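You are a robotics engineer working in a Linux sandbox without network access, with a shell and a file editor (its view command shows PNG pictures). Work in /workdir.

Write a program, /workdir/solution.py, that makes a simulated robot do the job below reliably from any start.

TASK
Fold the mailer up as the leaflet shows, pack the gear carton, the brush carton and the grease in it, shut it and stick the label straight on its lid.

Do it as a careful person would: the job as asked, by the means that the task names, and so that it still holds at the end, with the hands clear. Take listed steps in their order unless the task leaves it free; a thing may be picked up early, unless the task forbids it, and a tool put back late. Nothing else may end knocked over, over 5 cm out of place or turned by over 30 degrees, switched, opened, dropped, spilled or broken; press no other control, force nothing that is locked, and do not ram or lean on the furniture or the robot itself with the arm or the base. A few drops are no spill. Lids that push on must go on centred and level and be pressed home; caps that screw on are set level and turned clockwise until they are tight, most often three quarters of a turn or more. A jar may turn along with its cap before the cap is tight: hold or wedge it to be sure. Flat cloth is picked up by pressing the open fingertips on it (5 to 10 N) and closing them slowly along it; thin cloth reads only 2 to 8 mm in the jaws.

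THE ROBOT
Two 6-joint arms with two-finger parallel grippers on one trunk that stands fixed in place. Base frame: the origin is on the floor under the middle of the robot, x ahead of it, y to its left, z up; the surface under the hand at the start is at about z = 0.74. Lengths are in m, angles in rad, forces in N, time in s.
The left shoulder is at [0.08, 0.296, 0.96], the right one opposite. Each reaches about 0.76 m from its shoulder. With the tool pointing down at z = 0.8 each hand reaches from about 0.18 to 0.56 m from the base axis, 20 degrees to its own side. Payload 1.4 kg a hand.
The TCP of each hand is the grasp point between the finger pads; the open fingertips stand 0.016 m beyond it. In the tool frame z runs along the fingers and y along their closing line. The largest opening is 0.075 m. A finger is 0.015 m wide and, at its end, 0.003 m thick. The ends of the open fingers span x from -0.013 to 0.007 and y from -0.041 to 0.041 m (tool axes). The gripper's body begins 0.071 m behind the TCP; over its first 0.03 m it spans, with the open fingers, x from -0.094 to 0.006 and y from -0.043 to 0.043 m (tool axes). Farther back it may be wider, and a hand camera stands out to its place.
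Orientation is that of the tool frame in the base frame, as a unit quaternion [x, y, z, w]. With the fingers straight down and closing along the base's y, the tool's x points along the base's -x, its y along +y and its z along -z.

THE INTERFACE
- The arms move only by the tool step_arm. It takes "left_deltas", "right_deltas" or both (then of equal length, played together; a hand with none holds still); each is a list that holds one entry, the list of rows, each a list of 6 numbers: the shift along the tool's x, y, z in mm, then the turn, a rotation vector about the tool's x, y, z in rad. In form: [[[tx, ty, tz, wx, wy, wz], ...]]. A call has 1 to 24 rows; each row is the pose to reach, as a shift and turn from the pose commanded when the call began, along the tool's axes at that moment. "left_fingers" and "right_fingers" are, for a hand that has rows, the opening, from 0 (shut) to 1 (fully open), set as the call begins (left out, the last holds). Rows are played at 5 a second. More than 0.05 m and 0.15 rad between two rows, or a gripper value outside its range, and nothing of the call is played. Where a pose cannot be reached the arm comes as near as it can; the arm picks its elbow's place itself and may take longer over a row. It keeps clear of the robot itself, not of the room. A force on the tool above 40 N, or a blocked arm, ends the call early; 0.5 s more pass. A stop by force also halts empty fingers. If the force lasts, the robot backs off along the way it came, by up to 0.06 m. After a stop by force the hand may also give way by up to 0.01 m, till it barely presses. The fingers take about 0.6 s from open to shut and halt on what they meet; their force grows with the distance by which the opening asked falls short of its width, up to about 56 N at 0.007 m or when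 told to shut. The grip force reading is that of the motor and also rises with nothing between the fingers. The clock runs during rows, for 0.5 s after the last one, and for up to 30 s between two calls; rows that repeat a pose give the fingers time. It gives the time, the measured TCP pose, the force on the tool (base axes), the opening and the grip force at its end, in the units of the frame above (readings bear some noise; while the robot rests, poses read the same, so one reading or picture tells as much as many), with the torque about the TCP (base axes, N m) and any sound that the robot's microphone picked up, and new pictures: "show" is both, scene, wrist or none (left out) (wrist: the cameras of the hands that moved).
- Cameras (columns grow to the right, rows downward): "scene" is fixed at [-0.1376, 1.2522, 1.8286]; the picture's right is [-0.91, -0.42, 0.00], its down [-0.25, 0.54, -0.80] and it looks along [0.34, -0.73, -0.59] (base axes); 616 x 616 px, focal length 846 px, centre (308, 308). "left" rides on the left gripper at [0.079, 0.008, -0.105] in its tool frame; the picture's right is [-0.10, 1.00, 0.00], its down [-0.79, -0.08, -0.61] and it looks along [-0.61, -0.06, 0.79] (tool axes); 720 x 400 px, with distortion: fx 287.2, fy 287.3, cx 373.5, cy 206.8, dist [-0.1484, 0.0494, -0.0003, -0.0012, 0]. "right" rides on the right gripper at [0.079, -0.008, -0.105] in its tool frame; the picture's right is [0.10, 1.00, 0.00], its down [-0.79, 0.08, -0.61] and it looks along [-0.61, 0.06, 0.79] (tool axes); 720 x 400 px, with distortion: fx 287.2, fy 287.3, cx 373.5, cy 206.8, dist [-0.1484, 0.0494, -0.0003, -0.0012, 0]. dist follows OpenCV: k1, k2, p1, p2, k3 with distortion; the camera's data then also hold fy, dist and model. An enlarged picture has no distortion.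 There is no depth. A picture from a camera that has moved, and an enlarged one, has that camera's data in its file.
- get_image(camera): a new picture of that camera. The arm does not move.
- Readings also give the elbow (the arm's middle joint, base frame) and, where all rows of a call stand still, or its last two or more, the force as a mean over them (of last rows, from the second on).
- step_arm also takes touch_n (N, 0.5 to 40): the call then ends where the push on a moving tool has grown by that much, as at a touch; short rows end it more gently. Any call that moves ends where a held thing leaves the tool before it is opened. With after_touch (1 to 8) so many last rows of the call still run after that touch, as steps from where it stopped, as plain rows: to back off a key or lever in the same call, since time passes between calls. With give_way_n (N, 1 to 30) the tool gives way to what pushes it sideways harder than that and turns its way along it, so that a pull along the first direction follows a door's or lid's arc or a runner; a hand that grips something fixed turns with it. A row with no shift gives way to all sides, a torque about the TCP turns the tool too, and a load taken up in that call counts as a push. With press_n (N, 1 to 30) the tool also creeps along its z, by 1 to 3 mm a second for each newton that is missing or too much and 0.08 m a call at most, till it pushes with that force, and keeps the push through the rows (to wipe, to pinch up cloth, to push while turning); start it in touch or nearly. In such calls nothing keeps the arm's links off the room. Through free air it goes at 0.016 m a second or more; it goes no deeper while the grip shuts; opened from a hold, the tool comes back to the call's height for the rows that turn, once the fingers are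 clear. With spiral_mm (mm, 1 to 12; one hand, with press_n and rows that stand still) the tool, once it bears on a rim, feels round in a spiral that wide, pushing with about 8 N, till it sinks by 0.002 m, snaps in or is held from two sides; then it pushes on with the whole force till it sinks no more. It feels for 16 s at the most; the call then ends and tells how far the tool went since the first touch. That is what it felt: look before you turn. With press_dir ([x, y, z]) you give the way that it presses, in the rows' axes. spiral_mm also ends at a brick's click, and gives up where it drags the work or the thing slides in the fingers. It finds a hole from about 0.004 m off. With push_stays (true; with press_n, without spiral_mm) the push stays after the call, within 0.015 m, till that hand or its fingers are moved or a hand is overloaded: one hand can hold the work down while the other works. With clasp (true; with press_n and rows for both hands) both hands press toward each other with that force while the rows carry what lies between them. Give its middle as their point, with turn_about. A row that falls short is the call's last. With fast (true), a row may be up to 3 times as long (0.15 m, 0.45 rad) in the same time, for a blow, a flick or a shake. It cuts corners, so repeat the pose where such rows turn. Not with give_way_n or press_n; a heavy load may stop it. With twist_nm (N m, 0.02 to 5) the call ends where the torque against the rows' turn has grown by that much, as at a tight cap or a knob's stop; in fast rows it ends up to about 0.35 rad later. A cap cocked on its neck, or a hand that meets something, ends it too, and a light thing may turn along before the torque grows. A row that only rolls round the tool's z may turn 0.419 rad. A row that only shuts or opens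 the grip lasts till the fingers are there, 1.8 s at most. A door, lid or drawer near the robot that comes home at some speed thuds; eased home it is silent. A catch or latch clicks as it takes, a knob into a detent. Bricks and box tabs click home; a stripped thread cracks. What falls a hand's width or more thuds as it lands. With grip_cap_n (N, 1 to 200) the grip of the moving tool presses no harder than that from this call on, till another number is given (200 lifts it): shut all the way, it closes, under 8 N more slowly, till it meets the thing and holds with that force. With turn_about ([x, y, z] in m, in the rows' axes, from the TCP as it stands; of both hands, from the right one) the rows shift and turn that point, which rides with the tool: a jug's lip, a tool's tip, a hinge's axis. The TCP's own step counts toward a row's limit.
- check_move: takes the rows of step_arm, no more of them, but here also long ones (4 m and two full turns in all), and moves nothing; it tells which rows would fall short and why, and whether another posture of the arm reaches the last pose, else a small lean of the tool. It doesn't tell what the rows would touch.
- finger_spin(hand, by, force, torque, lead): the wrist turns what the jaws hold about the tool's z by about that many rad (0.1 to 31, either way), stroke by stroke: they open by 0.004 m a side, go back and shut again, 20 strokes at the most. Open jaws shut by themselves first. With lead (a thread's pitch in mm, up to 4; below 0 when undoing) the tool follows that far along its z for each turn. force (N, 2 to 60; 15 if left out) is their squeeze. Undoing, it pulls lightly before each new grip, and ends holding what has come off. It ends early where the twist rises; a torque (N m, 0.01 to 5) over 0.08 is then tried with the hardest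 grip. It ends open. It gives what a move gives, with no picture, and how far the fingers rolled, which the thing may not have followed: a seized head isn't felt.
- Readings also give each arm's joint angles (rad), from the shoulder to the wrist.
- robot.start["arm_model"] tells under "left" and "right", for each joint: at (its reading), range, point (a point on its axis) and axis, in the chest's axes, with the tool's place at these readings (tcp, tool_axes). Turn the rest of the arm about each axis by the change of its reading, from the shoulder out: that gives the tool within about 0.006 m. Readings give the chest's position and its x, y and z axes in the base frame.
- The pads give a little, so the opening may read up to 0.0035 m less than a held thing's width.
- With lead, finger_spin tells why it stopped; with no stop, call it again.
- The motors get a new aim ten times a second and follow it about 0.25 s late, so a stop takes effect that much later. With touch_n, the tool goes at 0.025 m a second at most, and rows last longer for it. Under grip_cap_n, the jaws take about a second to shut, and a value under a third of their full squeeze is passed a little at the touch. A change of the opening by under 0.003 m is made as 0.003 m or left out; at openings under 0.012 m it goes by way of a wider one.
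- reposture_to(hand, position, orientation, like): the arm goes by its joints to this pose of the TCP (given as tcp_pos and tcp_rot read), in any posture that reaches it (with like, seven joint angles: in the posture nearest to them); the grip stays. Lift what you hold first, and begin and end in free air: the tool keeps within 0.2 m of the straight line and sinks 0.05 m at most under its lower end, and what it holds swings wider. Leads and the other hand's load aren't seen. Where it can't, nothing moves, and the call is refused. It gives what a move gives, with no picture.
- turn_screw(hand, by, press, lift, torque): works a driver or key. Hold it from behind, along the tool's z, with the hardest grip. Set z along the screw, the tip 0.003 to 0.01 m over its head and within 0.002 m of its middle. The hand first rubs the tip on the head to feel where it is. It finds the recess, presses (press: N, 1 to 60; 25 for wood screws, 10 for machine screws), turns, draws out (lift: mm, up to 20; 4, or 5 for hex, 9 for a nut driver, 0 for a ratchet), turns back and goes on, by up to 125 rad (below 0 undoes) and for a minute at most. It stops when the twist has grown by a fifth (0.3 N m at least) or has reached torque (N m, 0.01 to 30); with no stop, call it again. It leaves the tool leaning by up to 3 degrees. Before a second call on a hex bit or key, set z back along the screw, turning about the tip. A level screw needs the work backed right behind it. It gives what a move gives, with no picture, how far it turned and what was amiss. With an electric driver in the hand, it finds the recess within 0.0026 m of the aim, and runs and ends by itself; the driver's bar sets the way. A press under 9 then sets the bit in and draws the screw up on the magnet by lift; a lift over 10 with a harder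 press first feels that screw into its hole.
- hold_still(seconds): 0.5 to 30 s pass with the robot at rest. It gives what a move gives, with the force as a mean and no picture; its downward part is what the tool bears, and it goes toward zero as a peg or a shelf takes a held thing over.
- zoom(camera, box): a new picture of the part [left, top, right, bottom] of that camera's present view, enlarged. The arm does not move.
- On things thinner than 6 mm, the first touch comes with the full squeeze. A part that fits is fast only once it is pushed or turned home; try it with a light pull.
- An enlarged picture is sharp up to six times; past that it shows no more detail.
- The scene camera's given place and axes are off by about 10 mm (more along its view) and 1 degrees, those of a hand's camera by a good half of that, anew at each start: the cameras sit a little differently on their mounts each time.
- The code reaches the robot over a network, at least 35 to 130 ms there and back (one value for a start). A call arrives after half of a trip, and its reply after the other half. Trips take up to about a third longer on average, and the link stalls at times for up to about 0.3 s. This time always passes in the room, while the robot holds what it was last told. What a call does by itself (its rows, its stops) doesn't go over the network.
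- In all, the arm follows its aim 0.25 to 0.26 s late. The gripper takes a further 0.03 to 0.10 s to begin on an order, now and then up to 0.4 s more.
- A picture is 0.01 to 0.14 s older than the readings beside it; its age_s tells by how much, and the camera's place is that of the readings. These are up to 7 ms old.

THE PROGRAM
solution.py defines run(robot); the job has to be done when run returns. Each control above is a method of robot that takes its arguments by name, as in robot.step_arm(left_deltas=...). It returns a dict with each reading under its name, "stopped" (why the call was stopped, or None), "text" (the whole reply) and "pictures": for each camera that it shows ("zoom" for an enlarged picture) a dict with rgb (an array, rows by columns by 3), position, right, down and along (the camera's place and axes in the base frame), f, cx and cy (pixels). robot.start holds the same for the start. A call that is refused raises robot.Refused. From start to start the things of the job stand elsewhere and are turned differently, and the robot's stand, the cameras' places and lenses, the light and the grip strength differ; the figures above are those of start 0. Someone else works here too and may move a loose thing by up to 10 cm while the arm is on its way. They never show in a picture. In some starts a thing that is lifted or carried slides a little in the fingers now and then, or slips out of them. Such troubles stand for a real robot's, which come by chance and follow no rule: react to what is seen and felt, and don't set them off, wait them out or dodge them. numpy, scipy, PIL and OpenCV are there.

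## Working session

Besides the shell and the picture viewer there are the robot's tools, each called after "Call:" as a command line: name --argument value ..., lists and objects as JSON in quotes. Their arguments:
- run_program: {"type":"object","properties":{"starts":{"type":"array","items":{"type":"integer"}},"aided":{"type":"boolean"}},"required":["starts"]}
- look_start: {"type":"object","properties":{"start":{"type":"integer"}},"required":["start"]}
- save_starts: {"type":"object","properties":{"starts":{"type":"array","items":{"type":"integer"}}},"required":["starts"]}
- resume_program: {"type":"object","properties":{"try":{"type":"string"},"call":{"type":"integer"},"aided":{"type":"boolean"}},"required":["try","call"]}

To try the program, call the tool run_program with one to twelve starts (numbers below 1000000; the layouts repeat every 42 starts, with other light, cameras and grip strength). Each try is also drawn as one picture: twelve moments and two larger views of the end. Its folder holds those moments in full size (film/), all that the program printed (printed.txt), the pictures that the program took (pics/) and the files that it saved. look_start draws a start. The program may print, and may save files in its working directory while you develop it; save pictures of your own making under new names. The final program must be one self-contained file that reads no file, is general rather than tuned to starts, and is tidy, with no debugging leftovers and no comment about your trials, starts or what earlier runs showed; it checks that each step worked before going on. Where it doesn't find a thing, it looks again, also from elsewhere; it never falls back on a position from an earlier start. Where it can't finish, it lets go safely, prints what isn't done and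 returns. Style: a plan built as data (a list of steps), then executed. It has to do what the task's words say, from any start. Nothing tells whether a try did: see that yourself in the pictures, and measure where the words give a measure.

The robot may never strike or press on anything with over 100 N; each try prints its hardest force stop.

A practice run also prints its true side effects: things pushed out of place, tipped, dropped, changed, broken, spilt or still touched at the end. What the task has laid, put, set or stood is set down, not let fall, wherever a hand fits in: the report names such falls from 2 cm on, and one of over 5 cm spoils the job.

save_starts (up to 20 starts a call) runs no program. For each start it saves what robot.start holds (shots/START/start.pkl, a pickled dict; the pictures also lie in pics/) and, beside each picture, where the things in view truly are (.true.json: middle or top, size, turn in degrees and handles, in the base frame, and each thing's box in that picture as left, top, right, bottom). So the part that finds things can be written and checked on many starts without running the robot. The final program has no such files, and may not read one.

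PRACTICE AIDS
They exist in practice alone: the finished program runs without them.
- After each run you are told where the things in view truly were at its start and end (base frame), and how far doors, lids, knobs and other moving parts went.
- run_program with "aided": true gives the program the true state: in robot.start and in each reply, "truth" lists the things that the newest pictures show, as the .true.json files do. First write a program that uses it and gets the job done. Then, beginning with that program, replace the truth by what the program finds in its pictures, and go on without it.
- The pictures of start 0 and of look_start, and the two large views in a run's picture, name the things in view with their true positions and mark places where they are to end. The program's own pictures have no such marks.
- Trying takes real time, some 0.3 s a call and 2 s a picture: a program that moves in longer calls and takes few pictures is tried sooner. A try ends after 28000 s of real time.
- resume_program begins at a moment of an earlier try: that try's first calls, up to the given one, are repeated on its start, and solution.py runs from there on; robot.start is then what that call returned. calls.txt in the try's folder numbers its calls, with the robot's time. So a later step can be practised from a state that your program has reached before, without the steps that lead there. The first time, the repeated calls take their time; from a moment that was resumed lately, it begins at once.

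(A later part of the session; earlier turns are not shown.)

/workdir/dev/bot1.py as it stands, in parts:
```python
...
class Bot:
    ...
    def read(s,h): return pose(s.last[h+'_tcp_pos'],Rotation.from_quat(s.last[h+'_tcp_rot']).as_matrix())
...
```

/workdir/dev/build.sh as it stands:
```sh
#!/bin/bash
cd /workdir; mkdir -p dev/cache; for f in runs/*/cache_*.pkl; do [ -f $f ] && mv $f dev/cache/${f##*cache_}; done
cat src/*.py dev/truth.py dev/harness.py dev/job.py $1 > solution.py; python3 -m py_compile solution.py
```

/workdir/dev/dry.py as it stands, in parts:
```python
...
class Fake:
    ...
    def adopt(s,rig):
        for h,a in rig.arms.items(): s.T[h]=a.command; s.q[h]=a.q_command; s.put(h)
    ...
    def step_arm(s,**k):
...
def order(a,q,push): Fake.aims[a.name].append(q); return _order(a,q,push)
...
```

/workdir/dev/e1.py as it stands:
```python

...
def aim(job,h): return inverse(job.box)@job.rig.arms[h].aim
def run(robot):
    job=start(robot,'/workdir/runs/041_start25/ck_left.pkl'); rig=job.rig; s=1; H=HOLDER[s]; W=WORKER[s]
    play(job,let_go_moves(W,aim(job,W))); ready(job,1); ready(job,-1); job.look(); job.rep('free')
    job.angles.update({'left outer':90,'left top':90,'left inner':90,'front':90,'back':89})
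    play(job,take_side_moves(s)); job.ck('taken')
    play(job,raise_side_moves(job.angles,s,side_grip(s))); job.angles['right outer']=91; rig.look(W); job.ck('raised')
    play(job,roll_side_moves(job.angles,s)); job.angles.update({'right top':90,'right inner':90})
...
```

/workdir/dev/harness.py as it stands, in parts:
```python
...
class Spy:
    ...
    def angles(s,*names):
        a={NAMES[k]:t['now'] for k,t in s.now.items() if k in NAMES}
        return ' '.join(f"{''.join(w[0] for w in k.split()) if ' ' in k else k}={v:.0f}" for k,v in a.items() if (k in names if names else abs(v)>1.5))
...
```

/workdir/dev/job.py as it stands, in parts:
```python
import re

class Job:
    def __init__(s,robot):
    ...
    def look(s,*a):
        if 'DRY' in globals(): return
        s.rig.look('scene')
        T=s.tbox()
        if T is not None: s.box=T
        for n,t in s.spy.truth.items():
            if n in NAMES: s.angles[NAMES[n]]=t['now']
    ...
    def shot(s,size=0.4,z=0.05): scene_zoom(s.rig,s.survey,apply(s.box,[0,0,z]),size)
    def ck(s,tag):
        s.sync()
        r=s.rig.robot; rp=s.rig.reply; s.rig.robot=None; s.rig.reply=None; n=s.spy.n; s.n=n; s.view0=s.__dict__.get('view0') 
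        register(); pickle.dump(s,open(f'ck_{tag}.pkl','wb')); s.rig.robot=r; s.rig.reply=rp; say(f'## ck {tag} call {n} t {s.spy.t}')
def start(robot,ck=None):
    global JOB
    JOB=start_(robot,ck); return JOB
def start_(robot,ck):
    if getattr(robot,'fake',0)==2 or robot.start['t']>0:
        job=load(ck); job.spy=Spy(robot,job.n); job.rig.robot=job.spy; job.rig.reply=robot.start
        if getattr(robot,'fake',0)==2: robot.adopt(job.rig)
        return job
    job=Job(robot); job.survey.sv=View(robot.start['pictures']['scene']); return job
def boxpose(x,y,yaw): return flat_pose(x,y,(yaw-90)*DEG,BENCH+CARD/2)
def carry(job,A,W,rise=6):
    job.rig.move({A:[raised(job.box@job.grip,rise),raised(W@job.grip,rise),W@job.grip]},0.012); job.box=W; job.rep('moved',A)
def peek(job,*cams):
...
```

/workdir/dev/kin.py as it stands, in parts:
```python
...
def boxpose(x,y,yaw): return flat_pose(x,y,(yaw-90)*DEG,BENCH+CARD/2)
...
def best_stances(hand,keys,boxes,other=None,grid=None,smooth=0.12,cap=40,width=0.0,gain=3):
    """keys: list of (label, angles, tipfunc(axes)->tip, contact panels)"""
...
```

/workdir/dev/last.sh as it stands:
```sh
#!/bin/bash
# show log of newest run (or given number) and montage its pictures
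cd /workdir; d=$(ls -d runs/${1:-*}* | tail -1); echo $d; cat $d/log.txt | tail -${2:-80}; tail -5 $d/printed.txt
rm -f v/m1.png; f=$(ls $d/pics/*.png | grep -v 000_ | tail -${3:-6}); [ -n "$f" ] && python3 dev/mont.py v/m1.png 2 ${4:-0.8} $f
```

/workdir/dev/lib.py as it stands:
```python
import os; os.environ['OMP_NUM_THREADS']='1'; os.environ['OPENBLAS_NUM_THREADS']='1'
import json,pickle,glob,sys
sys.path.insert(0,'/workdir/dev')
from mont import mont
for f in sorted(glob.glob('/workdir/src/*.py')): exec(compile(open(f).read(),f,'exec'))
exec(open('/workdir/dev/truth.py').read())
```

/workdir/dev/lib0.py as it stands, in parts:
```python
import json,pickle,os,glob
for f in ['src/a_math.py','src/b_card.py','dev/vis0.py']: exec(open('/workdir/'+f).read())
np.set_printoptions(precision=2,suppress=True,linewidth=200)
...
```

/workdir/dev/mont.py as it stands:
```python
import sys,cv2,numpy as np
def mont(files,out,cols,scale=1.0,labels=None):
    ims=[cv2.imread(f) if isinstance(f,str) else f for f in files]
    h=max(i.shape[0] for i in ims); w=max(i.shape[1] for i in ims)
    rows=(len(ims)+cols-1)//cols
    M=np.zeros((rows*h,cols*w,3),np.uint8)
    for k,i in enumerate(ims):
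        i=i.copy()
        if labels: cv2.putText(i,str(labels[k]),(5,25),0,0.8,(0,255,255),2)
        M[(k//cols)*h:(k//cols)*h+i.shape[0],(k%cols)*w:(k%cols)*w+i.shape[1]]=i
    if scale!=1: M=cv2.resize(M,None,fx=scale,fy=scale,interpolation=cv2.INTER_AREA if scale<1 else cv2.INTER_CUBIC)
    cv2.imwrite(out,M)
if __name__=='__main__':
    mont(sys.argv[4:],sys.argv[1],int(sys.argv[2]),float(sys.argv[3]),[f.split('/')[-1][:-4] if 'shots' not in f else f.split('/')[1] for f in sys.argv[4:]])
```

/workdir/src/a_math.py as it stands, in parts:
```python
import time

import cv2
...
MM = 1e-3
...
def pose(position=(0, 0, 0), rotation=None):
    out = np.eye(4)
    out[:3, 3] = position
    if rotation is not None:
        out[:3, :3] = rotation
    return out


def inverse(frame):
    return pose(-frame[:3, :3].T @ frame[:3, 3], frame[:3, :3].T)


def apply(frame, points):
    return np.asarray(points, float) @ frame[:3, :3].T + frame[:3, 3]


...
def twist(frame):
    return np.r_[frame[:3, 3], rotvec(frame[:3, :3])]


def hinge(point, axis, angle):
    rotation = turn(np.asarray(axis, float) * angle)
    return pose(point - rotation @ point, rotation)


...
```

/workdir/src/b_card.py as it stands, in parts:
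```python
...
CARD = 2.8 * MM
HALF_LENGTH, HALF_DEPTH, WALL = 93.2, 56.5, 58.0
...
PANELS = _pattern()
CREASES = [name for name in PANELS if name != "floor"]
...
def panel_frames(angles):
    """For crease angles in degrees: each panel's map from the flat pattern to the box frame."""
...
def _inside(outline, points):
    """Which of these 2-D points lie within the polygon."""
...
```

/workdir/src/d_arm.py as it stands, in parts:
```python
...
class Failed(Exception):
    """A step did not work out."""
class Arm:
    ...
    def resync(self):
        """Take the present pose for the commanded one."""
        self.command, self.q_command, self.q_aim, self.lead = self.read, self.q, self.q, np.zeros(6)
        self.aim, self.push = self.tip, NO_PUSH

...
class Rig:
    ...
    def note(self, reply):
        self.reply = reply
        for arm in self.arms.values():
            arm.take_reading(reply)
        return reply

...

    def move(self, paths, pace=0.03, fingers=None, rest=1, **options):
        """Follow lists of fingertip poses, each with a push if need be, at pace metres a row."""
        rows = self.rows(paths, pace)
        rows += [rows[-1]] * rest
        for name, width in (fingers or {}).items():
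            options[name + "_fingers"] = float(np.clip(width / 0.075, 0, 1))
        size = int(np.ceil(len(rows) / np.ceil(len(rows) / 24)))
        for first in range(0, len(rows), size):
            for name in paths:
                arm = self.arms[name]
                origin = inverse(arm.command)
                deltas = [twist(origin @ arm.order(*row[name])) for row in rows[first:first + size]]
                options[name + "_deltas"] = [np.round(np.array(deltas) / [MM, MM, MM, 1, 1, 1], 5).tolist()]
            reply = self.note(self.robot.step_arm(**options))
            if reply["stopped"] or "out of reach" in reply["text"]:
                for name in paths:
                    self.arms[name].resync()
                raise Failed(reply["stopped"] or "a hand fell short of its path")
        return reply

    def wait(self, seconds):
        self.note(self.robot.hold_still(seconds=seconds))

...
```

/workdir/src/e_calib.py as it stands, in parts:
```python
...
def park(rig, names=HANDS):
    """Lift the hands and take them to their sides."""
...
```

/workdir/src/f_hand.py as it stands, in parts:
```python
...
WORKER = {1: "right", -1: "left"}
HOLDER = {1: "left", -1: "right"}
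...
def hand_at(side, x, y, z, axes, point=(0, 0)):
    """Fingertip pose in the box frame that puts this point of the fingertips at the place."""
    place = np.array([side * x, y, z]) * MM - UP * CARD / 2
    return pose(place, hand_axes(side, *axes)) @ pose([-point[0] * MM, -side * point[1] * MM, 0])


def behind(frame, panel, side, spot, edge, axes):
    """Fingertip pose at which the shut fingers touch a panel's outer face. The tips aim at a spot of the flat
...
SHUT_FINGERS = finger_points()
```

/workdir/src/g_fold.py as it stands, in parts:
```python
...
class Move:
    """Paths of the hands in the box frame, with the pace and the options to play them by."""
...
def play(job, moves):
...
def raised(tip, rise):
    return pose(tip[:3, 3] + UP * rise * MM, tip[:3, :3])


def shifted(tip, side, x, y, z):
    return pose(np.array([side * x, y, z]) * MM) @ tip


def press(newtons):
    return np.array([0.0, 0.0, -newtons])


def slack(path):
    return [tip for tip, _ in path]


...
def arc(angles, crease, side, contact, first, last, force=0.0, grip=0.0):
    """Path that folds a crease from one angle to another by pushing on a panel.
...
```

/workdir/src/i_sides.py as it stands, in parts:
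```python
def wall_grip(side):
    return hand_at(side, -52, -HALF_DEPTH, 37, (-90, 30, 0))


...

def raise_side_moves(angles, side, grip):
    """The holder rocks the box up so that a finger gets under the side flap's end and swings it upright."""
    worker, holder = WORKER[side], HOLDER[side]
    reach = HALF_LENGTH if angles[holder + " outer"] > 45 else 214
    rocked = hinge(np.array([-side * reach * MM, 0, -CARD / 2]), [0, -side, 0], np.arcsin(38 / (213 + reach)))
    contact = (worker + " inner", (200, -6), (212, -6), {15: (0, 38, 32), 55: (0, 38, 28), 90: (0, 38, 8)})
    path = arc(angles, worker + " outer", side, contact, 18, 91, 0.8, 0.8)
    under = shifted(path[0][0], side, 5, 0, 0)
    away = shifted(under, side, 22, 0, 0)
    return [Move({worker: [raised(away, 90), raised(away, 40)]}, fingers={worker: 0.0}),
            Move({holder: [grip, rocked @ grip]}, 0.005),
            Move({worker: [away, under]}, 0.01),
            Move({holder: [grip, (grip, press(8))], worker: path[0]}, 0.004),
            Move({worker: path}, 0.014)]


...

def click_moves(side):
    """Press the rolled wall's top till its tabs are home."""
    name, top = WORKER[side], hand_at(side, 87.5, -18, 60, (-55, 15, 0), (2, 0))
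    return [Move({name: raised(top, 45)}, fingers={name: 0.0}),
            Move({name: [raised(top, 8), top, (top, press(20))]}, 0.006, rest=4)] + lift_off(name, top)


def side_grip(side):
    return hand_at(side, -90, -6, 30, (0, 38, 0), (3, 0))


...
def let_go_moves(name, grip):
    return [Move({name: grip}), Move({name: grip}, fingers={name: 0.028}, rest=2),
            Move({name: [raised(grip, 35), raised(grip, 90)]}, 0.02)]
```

```bash
cd /workdir; dev/last.sh "" 36 2 0.8 | cut -c1-200
```

```text
runs/042_start25
. R [96 23 34] m [2 1 1] F [0.2 -0.3 0.4] w 1.9 54 raw [2, 3] | box [-2 4 -2] 1 0 rbe=74 rfe=78 lt=72 li=106 lo=90 lfe=90
. R [97 22 34] m [1 1 1] F [0.3 -0.8 0.7] w 28.1 0 raw [2, 1] | box [-2 4 -2] 1 0 rbe=74 rfe=78 lt=72 li=106 lo=90 lfe=90
. R [97 24 125] m [1 0 0] F [0. -0. -0.] w 28.1 0 raw [3, 1] | box [-2 4 -2] 0 0 lt=72 li=106 lo=90 lfe=90 rbe=74 rfe=78 front=83 back=88
. R [190 -42 141] m [0 2 -1] F [-0.2 0.4 -0.8] w 28.1 0 raw [2, 3] | box [-2 4 -2] 0 0 lt=72 li=106 lo=90 lfe=90 front=83 back=88 rfe=78
. L [-187 -39 88] m [-3 -1 52] F [-23.6 -33.5 59.4] w 0.0 42 raw [2, 1] | box [-2 4 -2] 0 0 lt=72 lfe=90 lo=90 li=106 rfe=78 rbe=74 front=83
free raw [2, 1] | box [0 0 0] 0 0 lt=72 lfe=90 lo=90 li=106 rfe=78
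. L [-90 -4 21] m [0 0 50] F [-8.8 -29.5 44.7] w 30.0 0 raw [1, 2] | box [0 0 0] 0 0 lo=90 li=106 lfe=90 lt=72 front=83 back=88
. L [-91 -4 2] m [1 0 29] F [-4.5 -18.9 27.9] w 29.4 0 raw [27, 1] | box [0 0 0] 0 0 lo=90 li=106 lfe=90 lt=72 front=83 back=88
. L [-85 1 3] m [-5 -4 29] F [-6.3 -21.9 30.3] w 8.4 54 raw [21, 2] | box [5 2 0] 1 0 lo=90 li=107 lfe=90 lt=73 front=83 back=87 lid=2 rfe=78
. L [-84 1 2] m [-6 -4 30] F [-5.4 -21.6 22.3] w 8.4 54 raw [31, 2] | box [5 3 0] 0 0 lo=90 li=107 lfe=90 lt=73 front=83 back=87 lid=2 rfe=78
## ck taken call 174 t 391.1
. R [233 -8 65] m [0 2 -1] F [-0.5 0.6 -1.1] w 0.0 42 raw [31, 1] | box [5 2 0] 0 0 lo=90 li=107 lfe=90 lt=73 front=83 back=87
. L [-86 2 3] m [-8 -6 29] F [-12.7 -28.3 38.6] w 8.4 54 raw [23, 2] | box [5 3 0] 13 8 lo=90 li=107 lfe=90 lt=73 front=83 back=87
. R [212 -9 22] m [-1 3 3] F [-0.1 0.4 -0.2] w 0.0 41 raw [22, 2] | box [5 5 -1] 14 8 lo=90 li=107 lfe=90 lt=73 front=83 back=87
. L [-83 4 1] m [-7 -8 31] F [-5.6 -23.5 24.6] w 8.4 54 R [208 -7 21] m [-2 1 3] F [-0.4 -0.9 2. ] w 0.0 41 raw [32, 2] | box [6 6 -1] 0 0 lo=90 li=107 lfe=90 ri=8 lt=74 rt=8 ro=12 front=83 back=87 rf
. R [94 -7 108] m [1 0 0] F [-1. -0. -0.1] w 0.0 42 raw [32, 5] | box [7 6 -1] 0 0 lo=90 li=106 lfe=90 ri=6 lt=74 rt=7 rfe=89 ro=88 front=83
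## ck raised call 180 t 403.8
. R [135 -5 103] m [-3 1 0] F [-0.8 1. -1.4] w 56.4 0 raw [30, 2] | box [6 6 -1] 0 0 lo=90 li=106 lfe=90 lt=74 ri=5 lbe=90 rt=5 ro=84 rfe=88
. R [91 -5 89] m [1 1 1] F [-1.4 0. -1.5] w 56.2 0 raw [31, 2] | box [6 6 -1] 0 0 lo=90 li=106 lfe=90 ri=13 lt=74 rt=43 lbe=90 rfe=90 ro=90
. R [82 -4 59] m [-4 0 -1] F [-0.1 0.4 -3. ] w 56.4 0 raw [31, 4] | box [6 6 -1] 0 0 lo=90 li=106 lfe=90 rt=82 ri=16 lt=74 rfe=90 ro=90 lbe=90 rbe=90
. R [80 -2 44] m [-4 -2 -1] F [0.6 -0.8 -1.6] w 48.3 0 raw [29, 3] | box [6 6 -1] 0 0 lo=90 li=106 lfe=90 rt=88 ri=31 rfe=90 ro=90 lt=74 lbe=90 rbe=90
. R [78 -2 32] m [-1 -2 -1] F [0. -0.7 -2.1] w 42.1 0 raw [31, 4] | box [7 7 -1] 0 0 lo=90 li=106 ri=43 lfe=90 rfe=90 rt=90 ro=90 lt=74 lbe=90 rbe=90
. R [82 -1 23] m [-1 -2 -3] F [-0.2 0. -3.2] w 35.6 1 raw [29, 4] | box [7 7 -1] 0 0 lo=90 ri=56 li=106 rfe=90 lfe=90 ro=90 rt=91 lt=74 lbe=90 rbe=90
. R [86 -2 20] m [-3 -1 -3] F [-0.5 0.6 -3. ] w 25.9 1 raw [30, 3] | box [7 7 -1] 0 0 rfe=90 lo=90 ri=68 li=106 ro=90 lfe=90 rt=92 lt=74 lbe=90 rbe=90
    return job.rig.move({name: to_world(job, path) for name, path in paths.items()}, pace, fingers, **options)
           ~~~~~~~~~~~~^^^^^^^^^^^^^^^^^^^^^^^^^^^^^^^^^^^^^^^^^^^^^^^^^^^^^^^^^^^^^^^^^^^^^^^^^^^^^^^^^^^^^^^
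  File "solution.py", line 618, in move
    raise Failed(reply["stopped"] or "a hand fell short of its path")
<run_path>.Failed: stopped in row 3 (right hand): the held thing left the tool; the commanded pose is now the measured one
```

```bash
cd /workdir; grep -n "389.3" runs/041_start25/calls.txt; python3 - <<'E'
s=open('dev/job.py').read()
s=s.replace("""        if getattr(robot,'fake',0)==2: robot.adopt(job.rig)
""","""        if getattr(robot,'fake',0)==2: robot.adopt(job.rig)
        else:
            for h,a in job.rig.arms.items(): assert np.abs(a.read[:3,3]-robot.start[h+'_tcp_pos']).max()<0.002,'wrong call'
            for l in open(os.path.dirname(ck)+'/calls.txt'):
                if abs(float(l.split()[1])-robot.start['t'])<0.06 and (int(l.split()[0])<=job.n or job.spy.n<int(l.split()[0])-4): job.spy.n=int(l.split()[0])
""")
open('dev/job.py','w').write(s)
s=open('src/d_arm.py').read()
old=s[s.index("        size = int(np.ceil(len(rows) / np.ceil(len(rows) / 24)))"):s.index("    def wait(self")]
new='''        while rows:
            size = int(np.ceil(len(rows) / np.ceil(len(rows) / 24)))
            for name in paths:
                arm = self.arms[name]
                origin = inverse(arm.command)
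                deltas = [twist(origin @ arm.order(*row[name])) for row in rows[:size]]
                options[name + "_deltas"] = [np.round(np.array(deltas) / [MM, MM, MM, 1, 1, 1], 5).tolist()]
            reply = self.note(self.robot.step_arm(**options))
            stop = reply["stopped"] or ("a hand fell short of its path" if "out of reach" in reply["text"] else "")
            if stop:
                for name in paths:
                    self.arms[name].resync()
                row = re.search(r"row (\\d+)", stop)
                if carrying or not row or "left the tool" not in stop or not brushes:
                    raise Failed(stop)
                size, brushes = max(int(row.group(1)) - 2, 0), brushes - 1
            rows = rows[size:]
        return reply

'''
s=s.replace(old,new).replace("def move(self, paths, pace=0.03, fingers=None, rest=1, **options):","def move(self, paths, pace=0.03, fingers=None, rest=1, carrying=False, **options):")
s=s.replace('''at pace metres a row."""
        rows = self.rows(paths, pace)
''','''at pace metres a row.
        Card that brushes both fingers passes for a held thing; unless carrying, its leaving stops nothing."""
        rows, brushes = self.rows(paths, pace), 4
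''')
open('src/d_arm.py','w').write(s)
s=open('src/a_math.py').read().replace("import time\n","import re\nimport time\n"); open('src/a_math.py','w').write(s)
E
dev/build.sh dev/e1.py && python3 dev/dry.py 25 1 2>&1 | tail -1 | cut -c1-150
```

```text
173:173 389.3 s step_arm
dry ok: calls 36 pics 2 t 66
```

Call:
resume_program --try "runs/041_start25" --call 173 --aided true

```text
start 25: the program ran to its end; ended at 461 s after 40 calls; force stops 0; side effects: none; picture: runs/043_start25/film.png
truly, at the start (base frame, m): mailer middle [0.378, 0.029, 0.741], turned -98.0 degrees; gear carton middle [0.332, 0.429, 0.75], turned 99.0 degrees; mailer inside top [0.382, 0.028, 0.743], turned -98.0 degrees; brush carton middle [0.478, 0.304, 0.749], turned 145.0 degrees; grease middle [0.57, 0.261, 0.75], turned 3.0 degrees; label middle [0.486, -0.283, 0.815], turned -114.0 degrees; label feeder middle [0.525, -0.3, 0.777], turned -114.0 degrees; mailer right inner wall middle [0.351, -0.156, 0.741], turned to 0.0 degrees (shut 90.0, open 0.0); mailer right wall top middle [0.356, -0.124, 0.741], turned to 0.0 degrees (shut 90.0, open 0.0); mailer right outer wall middle [0.361, -0.092, 0.741], turned to -0.0 degrees (shut 90.0, open 0.0); mailer right front ear middle [0.278, -0.072, 0.741], turned to -0.0 degrees (shut 90.0, open 0.0); mailer right back ear middle [0.445, -0.097, 0.741], turned to 0.0 degrees (shut 90.0, open 0.0); mailer left inner wall middle [0.405, 0.214, 0.741], turned to 0.0 degrees (shut 90.0, open 0.0); mailer right lid wing middle [0.532, -0.098, 0.741], turned to 0.0 degrees (shut 90.0, open 0.0)
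truly, at the end (base frame, m): mailer middle [0.422, 0.017, 0.741], turned -89.0 degrees; gear carton middle [0.332, 0.429, 0.75], turned 99.0 degrees; mailer inside top [0.426, 0.017, 0.743], turned -89.0 degrees; brush carton middle [0.478, 0.304, 0.749], turned 145.0 degrees; grease middle [0.57, 0.261, 0.75], turned 3.0 degrees; label middle [0.485, -0.283, 0.815], turned -114.0 degrees; label feeder middle [0.525, -0.3, 0.777], turned -114.0 degrees; mailer left wall top middle [0.42, 0.107, 0.799], turned to 92.2 degrees (shut 90.0, open 0.0); mailer left lid wing middle [0.481, 0.121, 0.855], turned to 0.2 degrees (shut 90.0, open 0.0); mailer right inner wall middle [0.426, -0.131, 0.782], turned to 1.4 degrees (shut 90.0, open 0.0); mailer left front ear middle [0.388, 0.106, 0.77], turned to 89.5 degrees (shut 90.0, open 0.0); mailer left outer wall middle [0.42, 0.11, 0.771], turned to 89.5 degrees (shut 90.0, open 0.0); mailer right wall top middle [0.426, -0.134, 0.75], turned to 89.6 degrees (shut 90.0, open 0.0); mailer left inner wall middle [0.42, 0.103, 0.771], turned to 87.1 degrees (shut 90.0, open 0.0); mailer right front ear middle [0.39, -0.086, 0.77], turned to 62.2 degrees (shut 90.0, open 0.0); mailer left back ear middle [0.453, 0.107, 0.77], turned to 89.5 degrees (shut 90.0, open 0.0)
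truly, parts that move: mailer right inner wall turns from 90 (shut) to 0 (open) degrees: 0 at the start, -13.8 to 12.3 on the way, 1.4 at the end; mailer right wall top turns from 90 (shut) to 0 (open) degrees: 0 at the start, 0 to 157 on the way, 89.6 at the end; mailer right outer wall turns from 90 (shut) to 0 (open) degrees: -0 at the start, -6 to 57 on the way, 4.9 at the end; mailer right front ear turns from 90 (shut) to 0 (open) degrees: -0 at the start, -0 to 86.2 on the way, 62.2 at the end; mailer right back ear turns from 90 (shut) to 0 (open) degrees: 0 at the start, 0 to 86.3 on the way, 76.1 at the end; mailer left inner wall turns from 90 (shut) to 0 (open) degrees: 0 at the start, 0 to 106.5 on the way, 87.1 at the end; mailer right lid wing turns from 90 (shut) to 0 (open) degrees: 0 at the start, 0 to 0.3 on the way, 0.3 at the end; mailer left wall top turns from 90 (shut) to 0 (open) degrees: 72.5 at the start, 72.5 to 94.9 on the way, 92.2 at the end
```

```bash
cd /workdir; dev/last.sh "" 36 2 0.8 | cut -c1-190
```

```text
runs/043_start25
. R [190 -37 138] m [0 -3 2] F [0.3 -0.6 1.2] w 28.1 0 raw [1, 1] | box [-3 5 -3] 0 0 lt=94 li=86 lo=90 lfe=90 front=88 rfe=78
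. L [-189 -39 142] m [-1 -1 -2] F [0.4 0.9 -1.4] w 0.0 41 raw [1, 2] | box [-3 5 -3] 0 0 lt=94 lfe=90 rfe=78 lo=90 li=86 rbe=73
free raw [1, 2] | box [0 0 0] 0 0 lt=94 lfe=90 rfe=78 lo=90 li=86
. L [-89 0 73] m [-1 -4 -1] F [0.1 -0.3 0.4] w 30.0 0 raw [2, 2] | box [0 0 0] 0 0 lt=94 li=86 lo=90 lfe=90 front=88 back=88
. L [-89 -2 35] m [-1 -2 -3] F [0.5 1.4 -2.2] w 30.0 0 raw [2, 2] | box [0 0 0] 0 0 lt=94 lo=90 li=86 lfe=90 front=88 back=88
. L [-89 -2 35] m [-1 -2 -3] F [0.4 1.1 -1.9] w 8.6 54 raw [1, 1] | box [0 0 0] 0 0 lt=94 lo=90 li=87 lfe=90 front=88 back=88
. L [-88 -1 35] m [-2 -2 -3] F [0.3 0.9 -9.4] w 8.6 54 raw [7, 2] | box [0 0 0] 1 0 lt=94 lo=90 li=87 lfe=90 front=88 back=88
## ck taken call 183 t 406.0
. R [233 -8 64] m [1 2 1] F [0.2 0. 0.1] w 0.0 42 raw [7, 4] | box [0 0 0] 1 0 lt=94 lo=90 li=87 lfe=90 front=88 back=88
. L [-93 -1 35] m [-1 -3 -3] F [0.8 1. -1.8] w 8.6 54 raw [1, 1] | box [1 0 0] 11 7 lt=94 lo=90 li=87 lfe=90 front=88 back=88
. R [212 -8 24] m [0 2 0] F [-0.6 0.5 -0.8] w 0.0 42 raw [2, 2] | box [1 0 0] 11 7 lt=94 lo=90 li=87 lfe=90 front=88 back=88
. L [-88 -1 35] m [-2 -2 -3] F [0.6 1. -9.8] w 8.6 54 R [207 -7 23] m [0 1 2] F [-0.5 -0.7 1.9] w 0.0 41 raw [8, 4] | box [-1 1 0] 1 0 lt=94 lo=90 li=87 lfe=90 ri=6 rt=7 ro=10 front=88 back=
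. R [95 -10 106] m [0 4 2] F [-0.4 -0.1 0.7] w 0.0 42 raw [8, 3] | box [-1 1 0] 1 0 lt=94 lo=90 li=87 lfe=90 ri=12 rt=51 rfe=85 ro=57
## ck raised call 189 t 418.7
. R [129 -8 101] m [2 5 2] F [0.6 0.4 0.3] w 56.4 0 raw [8, 2] | box [-1 1 0] 0 0 lt=94 lo=90 li=87 lfe=90 ri=12 lbe=90 rt=52 ro=54 rfe=85
. R [90 -3 89] m [1 0 1] F [-1.1 -0.5 -0.9] w 56.7 1 raw [7, 3] | box [-1 1 0] 0 0 lt=94 lo=90 li=87 lfe=90 ri=7 lbe=90 rt=44 rfe=85 ro=52
. R [102 -2 57] m [-23 -2 1] F [-3. -0.7 -3.3] w 56.7 1 raw [9, 5] | box [-1 1 0] 0 0 lt=94 lo=90 li=87 ri=9 lfe=90 rfe=81 lbe=90 rt=70 ro=36 rbe=81
. R [101 -2 41] m [-24 -1 2] F [-2.5 -0.4 -3.1] w 48.1 1 raw [8, 4] | box [-1 1 0] 0 0 lt=94 ri=9 lo=90 li=87 lfe=90 rfe=78 ro=25 lbe=90 rt=111 rbe=77
. R [108 -2 27] m [-30 -1 4] F [-4.2 -1.2 -2.6] w 42.4 2 raw [9, 5] | box [-1 1 0] 0 0 lt=94 ri=7 lo=90 li=87 lfe=90 rfe=82 ro=10 rt=128 lbe=90 rbe=82
. R [110 -3 20] m [-29 -1 1] F [-4. -0.1 -4.5] w 34.3 4 raw [8, 7] | box [-1 1 0] 0 0 lt=94 ri=6 lo=90 li=87 rfe=81 lfe=90 lbe=90 rt=139 rbe=81
. R [109 -3 21] m [-26 -1 -5] F [-4. 1.2 -6.6] w 29.4 22 raw [8, 8] | box [-1 1 0] 2 1 lt=94 lo=90 li=86 ri=-9 rfe=79 lfe=90 ro=-3 lbe=90 rbe=79 rt=153
. R [111 -2 24] m [-24 -2 -8] F [-4. 1.9 -8.4] w 26.7 51 raw [7, 7] | box [0 1 0] 3 1 lt=94 lo=90 li=86 ri=-14 rfe=77 lfe=90 ro=-6 lbe=90 rbe=77 rt=157
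. R [111 -1 24] m [-22 -2 -8] F [-3.9 2.1 -8.7] w 26.5 50 raw [8, 8] | box [0 1 0] 3 1 lt=94 lo=90 li=86 ri=-14 rfe=77 lfe=90 ro=-6 lbe=90 rbe=77 rt=157
. R [111 -1 24] m [-21 -2 -8] F [-3.8 2. -8.7] w 27.0 22 raw [8, 8] | box [0 1 0] 3 1 lt=94 lo=90 li=86 ri=-9 rfe=78 lfe=90 ro=-6 lbe=90 rbe=78 rt=154
. R [104 -2 22] m [-14 -1 -6] F [-2.3 1.4 -4.5] w 30.5 3 raw [8, 5] | box [0 1 0] 0 0 lt=93 lo=90 li=87 rfe=86 ri=5 lfe=90 lbe=90 rbe=86 rt=146
. R [93 -3 116] m [-3 -1 0] F [-0.4 -0.6 0.3] w 30.2 0 raw [7, 1] | box [0 0 0] 0 0 lt=93 lo=90 li=87 lfe=90 lbe=90 front=89 rfe=78
. L [-89 -1 36] m [-1 -2 -4] F [0.8 1.4 -2.4] w 8.6 54 raw [1, 1] | box [0 0 0] 1 0 lt=93 lo=90 li=87 lfe=90 lbe=90 front=89 rfe=78
. L [-87 -2 36] m [-3 -2 -4] F [0.6 1.3 -2.4] w 27.8 0 raw [1, 1] | box [0 0 0] 0 0 lt=92 li=87 lo=90 lfe=90 lbe=90 front=89 rfe=78
. L [-89 -2 126] m [-1 -1 -4] F [0.5 1.6 -2.1] w 27.8 0 raw [1, 1] | box [0 0 0] 0 0 lt=92 rfe=78 li=87 lo=90 rbe=76 lfe=90
. L [-187 -37 145] m [-3 -3 -5] F [0.4 1.1 -2.1] w 27.8 0 raw [1, 1] | box [0 0 0] 0 0 rfe=78 rbe=76 ro=11 rt=90 front=89
. R [90 -18 105] m [-1 1 0] F [0. -0. 0.3] w 0.0 40 raw [1, 2] | box [0 0 0] 0 0 rfe=78 rbe=76 ro=11 rt=90 front=89
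. R [95 -31 8] m [-6 15 52] F [0.3 -0.3 -0.7] w 0.0 40 raw [1, 2] | box [2 -2 1] 1 1 rfe=49 ro=5 rbe=76 rt=90 front=89 back=88 lt=92
. R [89 -17 67] m [0 0 1] F [0.2 0. 0.4] w 0.0 39 raw [2, 2] | box [2 -3 1] 0 0 rfe=62 rbe=76 ro=5 rt=90 front=89 back=88
. R [89 -18 137] m [0 1 4] F [0.2 -0.1 1.7] w 0.0 40 raw [1, 3] | box [3 -3 1] 0 0 rfe=62 rbe=76 lt=92 front=89 ro=5
. R [190 -38 140] m [0 -2 0] F [0.1 -0.3 0.3] w 0.0 40 raw [1, 2] | box [2 -3 1] 0 0 lt=92 rfe=62 rt=90 lfe=90 lo=90 li=87 ro=5
## ck sides call 213 t 460.5
```

```bash
cd /workdir; python3 - <<'E'
s=open('src/i_sides.py').read()
i=s.index('def raise_side_moves'); j=s.index('def click_moves')
s=s[:i]+'''def side_contact(side):
    return WORKER[side] + " inner", (190, -6), (212, -6), {15: (0, 25, 40), 50: (0, 30, 42), 90: (0, 38, 22)}


def raise_side_moves(angles, side, grip):
    """The holder rocks the box up so that a finger gets under the side flap's end and swings it upright."""
    worker, holder = WORKER[side], HOLDER[side]
    reach = HALF_LENGTH if angles[holder + " outer"] > 20 else 214
    rocked = hinge(np.array([-side * reach * MM, 0, -CARD / 2]), [0, -side, 0], np.arcsin(40 / (213 + reach)))
    path = arc(angles, worker + " outer", side, side_contact(side), 18, 97, 0.9, 0.4)
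    back = slack(arc(angles, worker + " outer", side, side_contact(side), 85, 35))
    under = shifted(path[0][0], side, 5, 0, 0)
    away = shifted(under, side, 28, 0, 0)
    return [Move({worker: [raised(away, 90), raised(away, 40)]}, fingers={worker: 0.0}),
            Move({holder: [grip, rocked @ grip]}, 0.005),
            Move({worker: [away, under]}, 0.01),
            Move({holder: [grip, (grip, press(8))], worker: path[0]}, 0.004),
            Move({worker: path}, 0.014, dwell=2),
            Move({worker: back}, 0.025)]


def roll_side_moves(angles, side):
    """One finger rolls the inner wall over and down, the other comes down behind the outer wall; then they shut."""
    name, wide = WORKER[side], 52

    def rolling(roll, width=wide, reach=191):
        top = min(0.7 * roll, 88)
        frame = panel_frames({name + " outer": 91, name + " top": top, name + " inner": roll - top})[name + " inner"]
        x, _, z = apply(frame, np.array([side * reach, 0, -1.4]) * MM) / MM + [0, 0, 1.4]
        pad = side * x + np.interp(roll, (60, 110), (2.5, 0))
        tip = hand_at(side, pad, -6, z, (0, 38, np.interp(roll, (0, 70), (22, 0))), (3, width / 2))
        return tip, np.interp(roll, (0, 40), (1, 2.2)) * frame[:3, 2] if roll < 125 else press(2.5)

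    def astride(width, z):
        return hand_at(side, 96.5 - width / 2, -6, z, (0, 38, 0), (3, 0)), press(1.5)

    flat = {**angles, name + " top": 0, name + " inner": 0}
    rise = [(tip @ pose([0, -side * wide / 2 * MM, 0]), push)
            for tip, push in arc(flat, name + " outer", side, side_contact(side), angles[name + " outer"] - 7, 91, 0.8)]
    first, shut = rise[0][0], astride(13, 14)[0]
    return [Move({name: [shifted(first, side, 45, 0, 45), shifted(first, side, 25, 0, 15), first]},
                 fingers={name: wide * MM}, grip_cap_n=200),
            Move({name: rise}, 0.014),
            Move({name: [rolling(roll) for roll in range(10, 51, 10)]}, 0.007),
            Move({name: [rolling(roll) for roll in range(60, 101, 10)]}, 0.007),
            Move({name: rolling(120, 48, 195)}, 0.005, fingers={name: 0.048}),
            Move({name: rolling(138, 42, 200)}, 0.005, fingers={name: 0.042}),
            Move({name: rolling(152, 36, 206)}, 0.005, fingers={name: 0.036}),
            Move({name: astride(27, 13)}, 0.003, fingers={name: 0.027}),
            Move({name: astride(19, 13)}, 0.003, fingers={name: 0.019}),
            Move({name: astride(14, 13)}, 0.003, fingers={name: 0.014}),
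            Move({name: astride(13, 13)}, fingers={name: 0.0}, grip_cap_n=20, rest=5),
            Move({name: shut}, fingers={name: 0.03}, grip_cap_n=200, rest=2),
            Move({name: [raised(shut, 55), raised(shut, 100)]}, 0.02)]


'''+s[j:]
open('src/i_sides.py','w').write(s)
E
cat > dev/e1.py <<'E'

def ready(job,s): play(job,[Move({WORKER[s]:hand_at(s,190,-40,140,(0,30,15))})])
def aim(job,h): return inverse(job.box)@job.rig.arms[h].aim
def run(robot):
    job=start(robot,'/workdir/runs/043_start25/ck_taken.pkl'); rig=job.rig; s=1; H=HOLDER[s]; W=WORKER[s]
    play(job,raise_side_moves(job.angles,s,side_grip(s))); job.angles['right outer']=48; rig.look(W); job.ck('raised')
    play(job,roll_side_moves(job.angles,s)); job.angles.update({'right outer':90,'right top':90,'right inner':90})
    play(job,let_go_moves(H,side_grip(s))); ready(job,-s); play(job,click_moves(s)); ready(job,s); park(rig); job.look(); job.shot(0.3); job.ck('sides')
E
dev/build.sh dev/e1.py && python3 dev/dry.py 25 1 2>&1 | head -14 | cut -c1-150; sed -i 's/; print(open/; print(open/' dev/dry.py
```

```text
. 
. 
. 
. 
. 
. 
## ck raised call 191 t 14.799999999999997
. 
. R:right inner=-1
. 
. 
. R:right front ear=-1 R:right back ear=8
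. R:right front ear=-1 R:right back ear=7 R:right outer=10
. R:right front ear=-1 R:right back ear=5 R:right outer=2
```

Call:
resume_program --try "runs/043_start25" --call 183 --aided true

```text
start 25: the program crashed; ended at 426 s after 9 calls; force stops 1, the hardest at 40 N; side effects: sp box left side is still touched; sp box left inner is still touched; sp label feed is still touched; sp label is still touched; picture: runs/044_start25/film.png
truly, at the start (base frame, m): mailer middle [0.378, 0.029, 0.741], turned -98.0 degrees; gear carton middle [0.332, 0.429, 0.75], turned 99.0 degrees; mailer inside top [0.382, 0.028, 0.743], turned -98.0 degrees; brush carton middle [0.478, 0.304, 0.749], turned 145.0 degrees; grease middle [0.57, 0.261, 0.75], turned 3.0 degrees; label middle [0.486, -0.283, 0.815], turned -114.0 degrees; label feeder middle [0.525, -0.3, 0.777], turned -114.0 degrees; mailer right inner wall middle [0.351, -0.156, 0.741], turned to 0.0 degrees (shut 90.0, open 0.0); mailer right wall top middle [0.356, -0.124, 0.741], turned to 0.0 degrees (shut 90.0, open 0.0); mailer right outer wall middle [0.361, -0.092, 0.741], turned to -0.0 degrees (shut 90.0, open 0.0); mailer right front ear middle [0.278, -0.072, 0.741], turned to -0.0 degrees (shut 90.0, open 0.0); mailer right back ear middle [0.445, -0.097, 0.741], turned to 0.0 degrees (shut 90.0, open 0.0); mailer left inner wall middle [0.405, 0.214, 0.741], turned to 0.0 degrees (shut 90.0, open 0.0); mailer right lid wing middle [0.532, -0.098, 0.741], turned to 0.0 degrees (shut 90.0, open 0.0)
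truly, at the end (base frame, m): mailer middle [0.429, 0.019, 0.743], turned -89.0 degrees; mailer inside top [0.433, 0.019, 0.744], turned -89.0 degrees; brush carton middle [0.478, 0.304, 0.749], turned 145.0 degrees; grease middle [0.57, 0.261, 0.75], turned 3.0 degrees; label middle [0.487, -0.283, 0.812], turned -114.0 degrees; mailer left wall top middle [0.427, 0.109, 0.801], turned to 94.0 degrees (shut 90.0, open 0.0); mailer left outer wall middle [0.427, 0.113, 0.772], turned to 89.6 degrees (shut 90.0, open 0.0); mailer left inner wall middle [0.427, 0.106, 0.772], turned to 86.5 degrees (shut 90.0, open 0.0); mailer left front ear middle [0.395, 0.109, 0.771], turned to 89.5 degrees (shut 90.0, open 0.0); mailer left back ear middle [0.46, 0.11, 0.772], turned to 89.5 degrees (shut 90.0, open 0.0); mailer right inner wall middle [0.43, -0.141, 0.804], turned to 2.6 degrees (shut 90.0, open 0.0); mailer left lid wing middle [0.488, 0.123, 0.857], turned to 0.2 degrees (shut 90.0, open 0.0); mailer front wall middle [0.371, 0.018, 0.771], turned to 87.5 degrees (shut 90.0, open 0.0); mailer right wall top middle [0.43, -0.125, 0.776], turned to 25.0 degrees (shut 90.0, open 0.0); mailer back wall middle [0.486, 0.02, 0.772], turned to 87.2 degrees (shut 90.0, open 0.0); mailer lid middle [0.489, 0.02, 0.856], turned to 0.4 degrees (shut 90.0, open 0.0)
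truly, parts that move: mailer right inner wall turns from 90 (shut) to 0 (open) degrees: 0 at the start, 0 to 11.6 on the way, 2.6 at the end; mailer right wall top turns from 90 (shut) to 0 (open) degrees: 0 at the start, 0 to 51 on the way, 25 at the end; mailer right outer wall turns from 90 (shut) to 0 (open) degrees: -0 at the start, -0 to 67.7 on the way, 33 at the end; mailer right front ear turns from 90 (shut) to 0 (open) degrees: -0 at the start, -0 to 86.9 on the way, 80.6 at the end; mailer right back ear turns from 90 (shut) to 0 (open) degrees: 0 at the start, 0 to 86.7 on the way, 86.7 at the end; mailer left inner wall turns from 90 (shut) to 0 (open) degrees: 0 at the start, 0 to 86.6 on the way, 86.5 at the end; mailer right lid wing turns from 90 (shut) to 0 (open) degrees: 0 at the start, 0 to 0.3 on the way, 0.3 at the end; mailer left lid wing turns from 90 (shut) to 0 (open) degrees: 0.2 at the start, 0.2 to 0.2 on the way, 0.2 at the end
Traceback (most recent call last):
  File "solution.py", line 1247, in run
    play(job,roll_side_moves(job.angles,s)); job.angles.update({'right outer':90,'right top':90,'right inner':90})
    ~~~~^^^^^^^^^^^^^^^^^^^^^^^^^^^^^^^^^^^
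  File "solution.py", line 827, in play
    go(job, move.paths, move.pace, move.fingers, **move.options)
    ~~^^^^^^^^^^^^^^^^^^^^^^^^^^^^^^^^^^^^^^^^^^^^^^^^^^^^^^^^^^
  File "solution.py", line 822, in go
    return job.rig.move({name: to_world(job, path) for name, path in paths.items()}, pace, fingers, **options)
           ~~~~~~~~~~~~^^^^^^^^^^^^^^^^^^^^^^^^^^^^^^^^^^^^^^^^^^^^^^^^^^^^^^^^^^^^^^^^^^^^^^^^^^^^^^^^^^^^^^^
  File "solution.py", line 623, in move
    raise Failed(stop)
<run_path>.Failed: stopped in row 7 (right hand): the force on the tool passed its limit at 40 N (the readings are from after the stop); the commanded pose is now the measured one
```

```bash
cd /workdir; dev/last.sh "" 36 2 0.8 | sed -E 's/ (lo|li|lt|lfe|lbe)=[0-9]+//g' | cut -c1-170
```

```text
runs/044_start25
. R [234 -9 61] m [1 2 1] F [0.6 -0.5 0.8] w 0.0 42 raw [8, 4] | box [0 0 0] 1 0 front=88 back=88
. L [-94 -1 35] m [0 -3 -3] F [1.3 1.3 -2.3] w 8.6 54 raw [1, 1] | box [0 0 0] 11 7 front=88 back=88
. R [207 -9 22] m [0 3 0] F [-0.6 0.6 -0.7] w 0.0 42 raw [0, 2] | box [0 0 0] 12 7 front=88 back=88
. L [-89 -1 35] m [-1 -2 -3] F [0.6 1.1 -9.8] w 8.6 54 R [202 -6 22] m [0 0 0] F [-0.4 -0.5 1.3] w 0.0 41 raw [8, 2] | box [-1 1 0] 1 0 ri=6 rt=7 ro=11 front=88 back=88
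. R [86 -4 102] m [0 -2 -4] F [-1.2 0.3 -1.3] w 0.0 42 raw [8, 2] | box [-1 1 0] 0 0 ri=10 rt=48 rfe=87 ro=68 rbe=87
. R [186 -6 55] m [0 0 0] F [0. -0.1 0.1] w 0.0 42 raw [8, 2] | box [-1 1 0] 0 0 ri=3 rt=25 ro=33 front=87 rfe=81
## ck raised call 191 t 424.2
    return job.rig.move({name: to_world(job, path) for name, path in paths.items()}, pace, fingers, **options)
           ~~~~~~~~~~~~^^^^^^^^^^^^^^^^^^^^^^^^^^^^^^^^^^^^^^^^^^^^^^^^^^^^^^^^^^^^^^^^^^^^^^^^^^^^^^^^^^^^^^^
  File "solution.py", line 623, in move
    raise Failed(stop)
<run_path>.Failed: stopped in row 7 (right hand): the force on the tool passed its limit at 40 N (the readings are from after the stop); the commanded pose is now the mea
```

```bash
cd /workdir; cat > /tmp/k2.py <<'E'
exec(open('/workdir/dev/kin.py').read())
base={n:0 for n in CREASES}; base.update(front=90,back=76,lid=3)
s=1
boxes=[boxpose(0.42,0.05,0),boxpose(0.44,0.02,10),boxpose(0.44,0.02,-10)]
for end,sign in (('back',1),('front',-1)):
    ear=f'right {end} ear'; keys=[]
    for a in (0,40,80,115,140,163):
        ang={**base,ear:a}
        if end=='front': ang['right back ear']=92; ang['back']=70
        elif a>100: ang['back']=70
        fr=panel_frames(ang)[ear]
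        def fn(ax,fr=fr):
            tip=behind(fr,ear,s,(126,88*sign),(126,103*sign),ax)
            P=apply(inverse(fr)@tip,SHUT_FINGERS); d=np.where(_inside(PANELS[ear][3],P[:,:2]/MM),P[:,2],-1)
            if SHUT_FINGERS[d.argmax(),2]<-12*MM or d.max()<-0.5: return None
            return tip
        keys.append((f'{end}{a}',ang,fn,(ear,)))
    best_stances('right',keys,boxes,other=('left',wall_grip(s)))
E
python3 /tmp/k2.py
```

```text
back0 (90, 45, 0) 8rw (best 8, n 0)
back40 (60, 45, -15) 40p (best 40, n 13)
back80 (60, 45, -15) 40aa (best 40, n 36)
back115 (60, 45, 0) 40aa (best 40, n 30)
back140 (60, 45, 0) 40aa (best 40, n 12)
back163 (60, 45, 0) 32back (best 32, n 1)
front0 (90, 45, 15) 40ro (best 40, n 27)
front40 (90, 45, 15) 40ro (best 40, n 66)
front80 (90, 45, 15) 40ro (best 40, n 56)
front115 (90, 45, 15) 40aa (best 40, n 25)
front140 (90, 45, 15) 40aa (best 40, n 13)
front163 (90, 45, 30) 27front (best 29, n 0)
```

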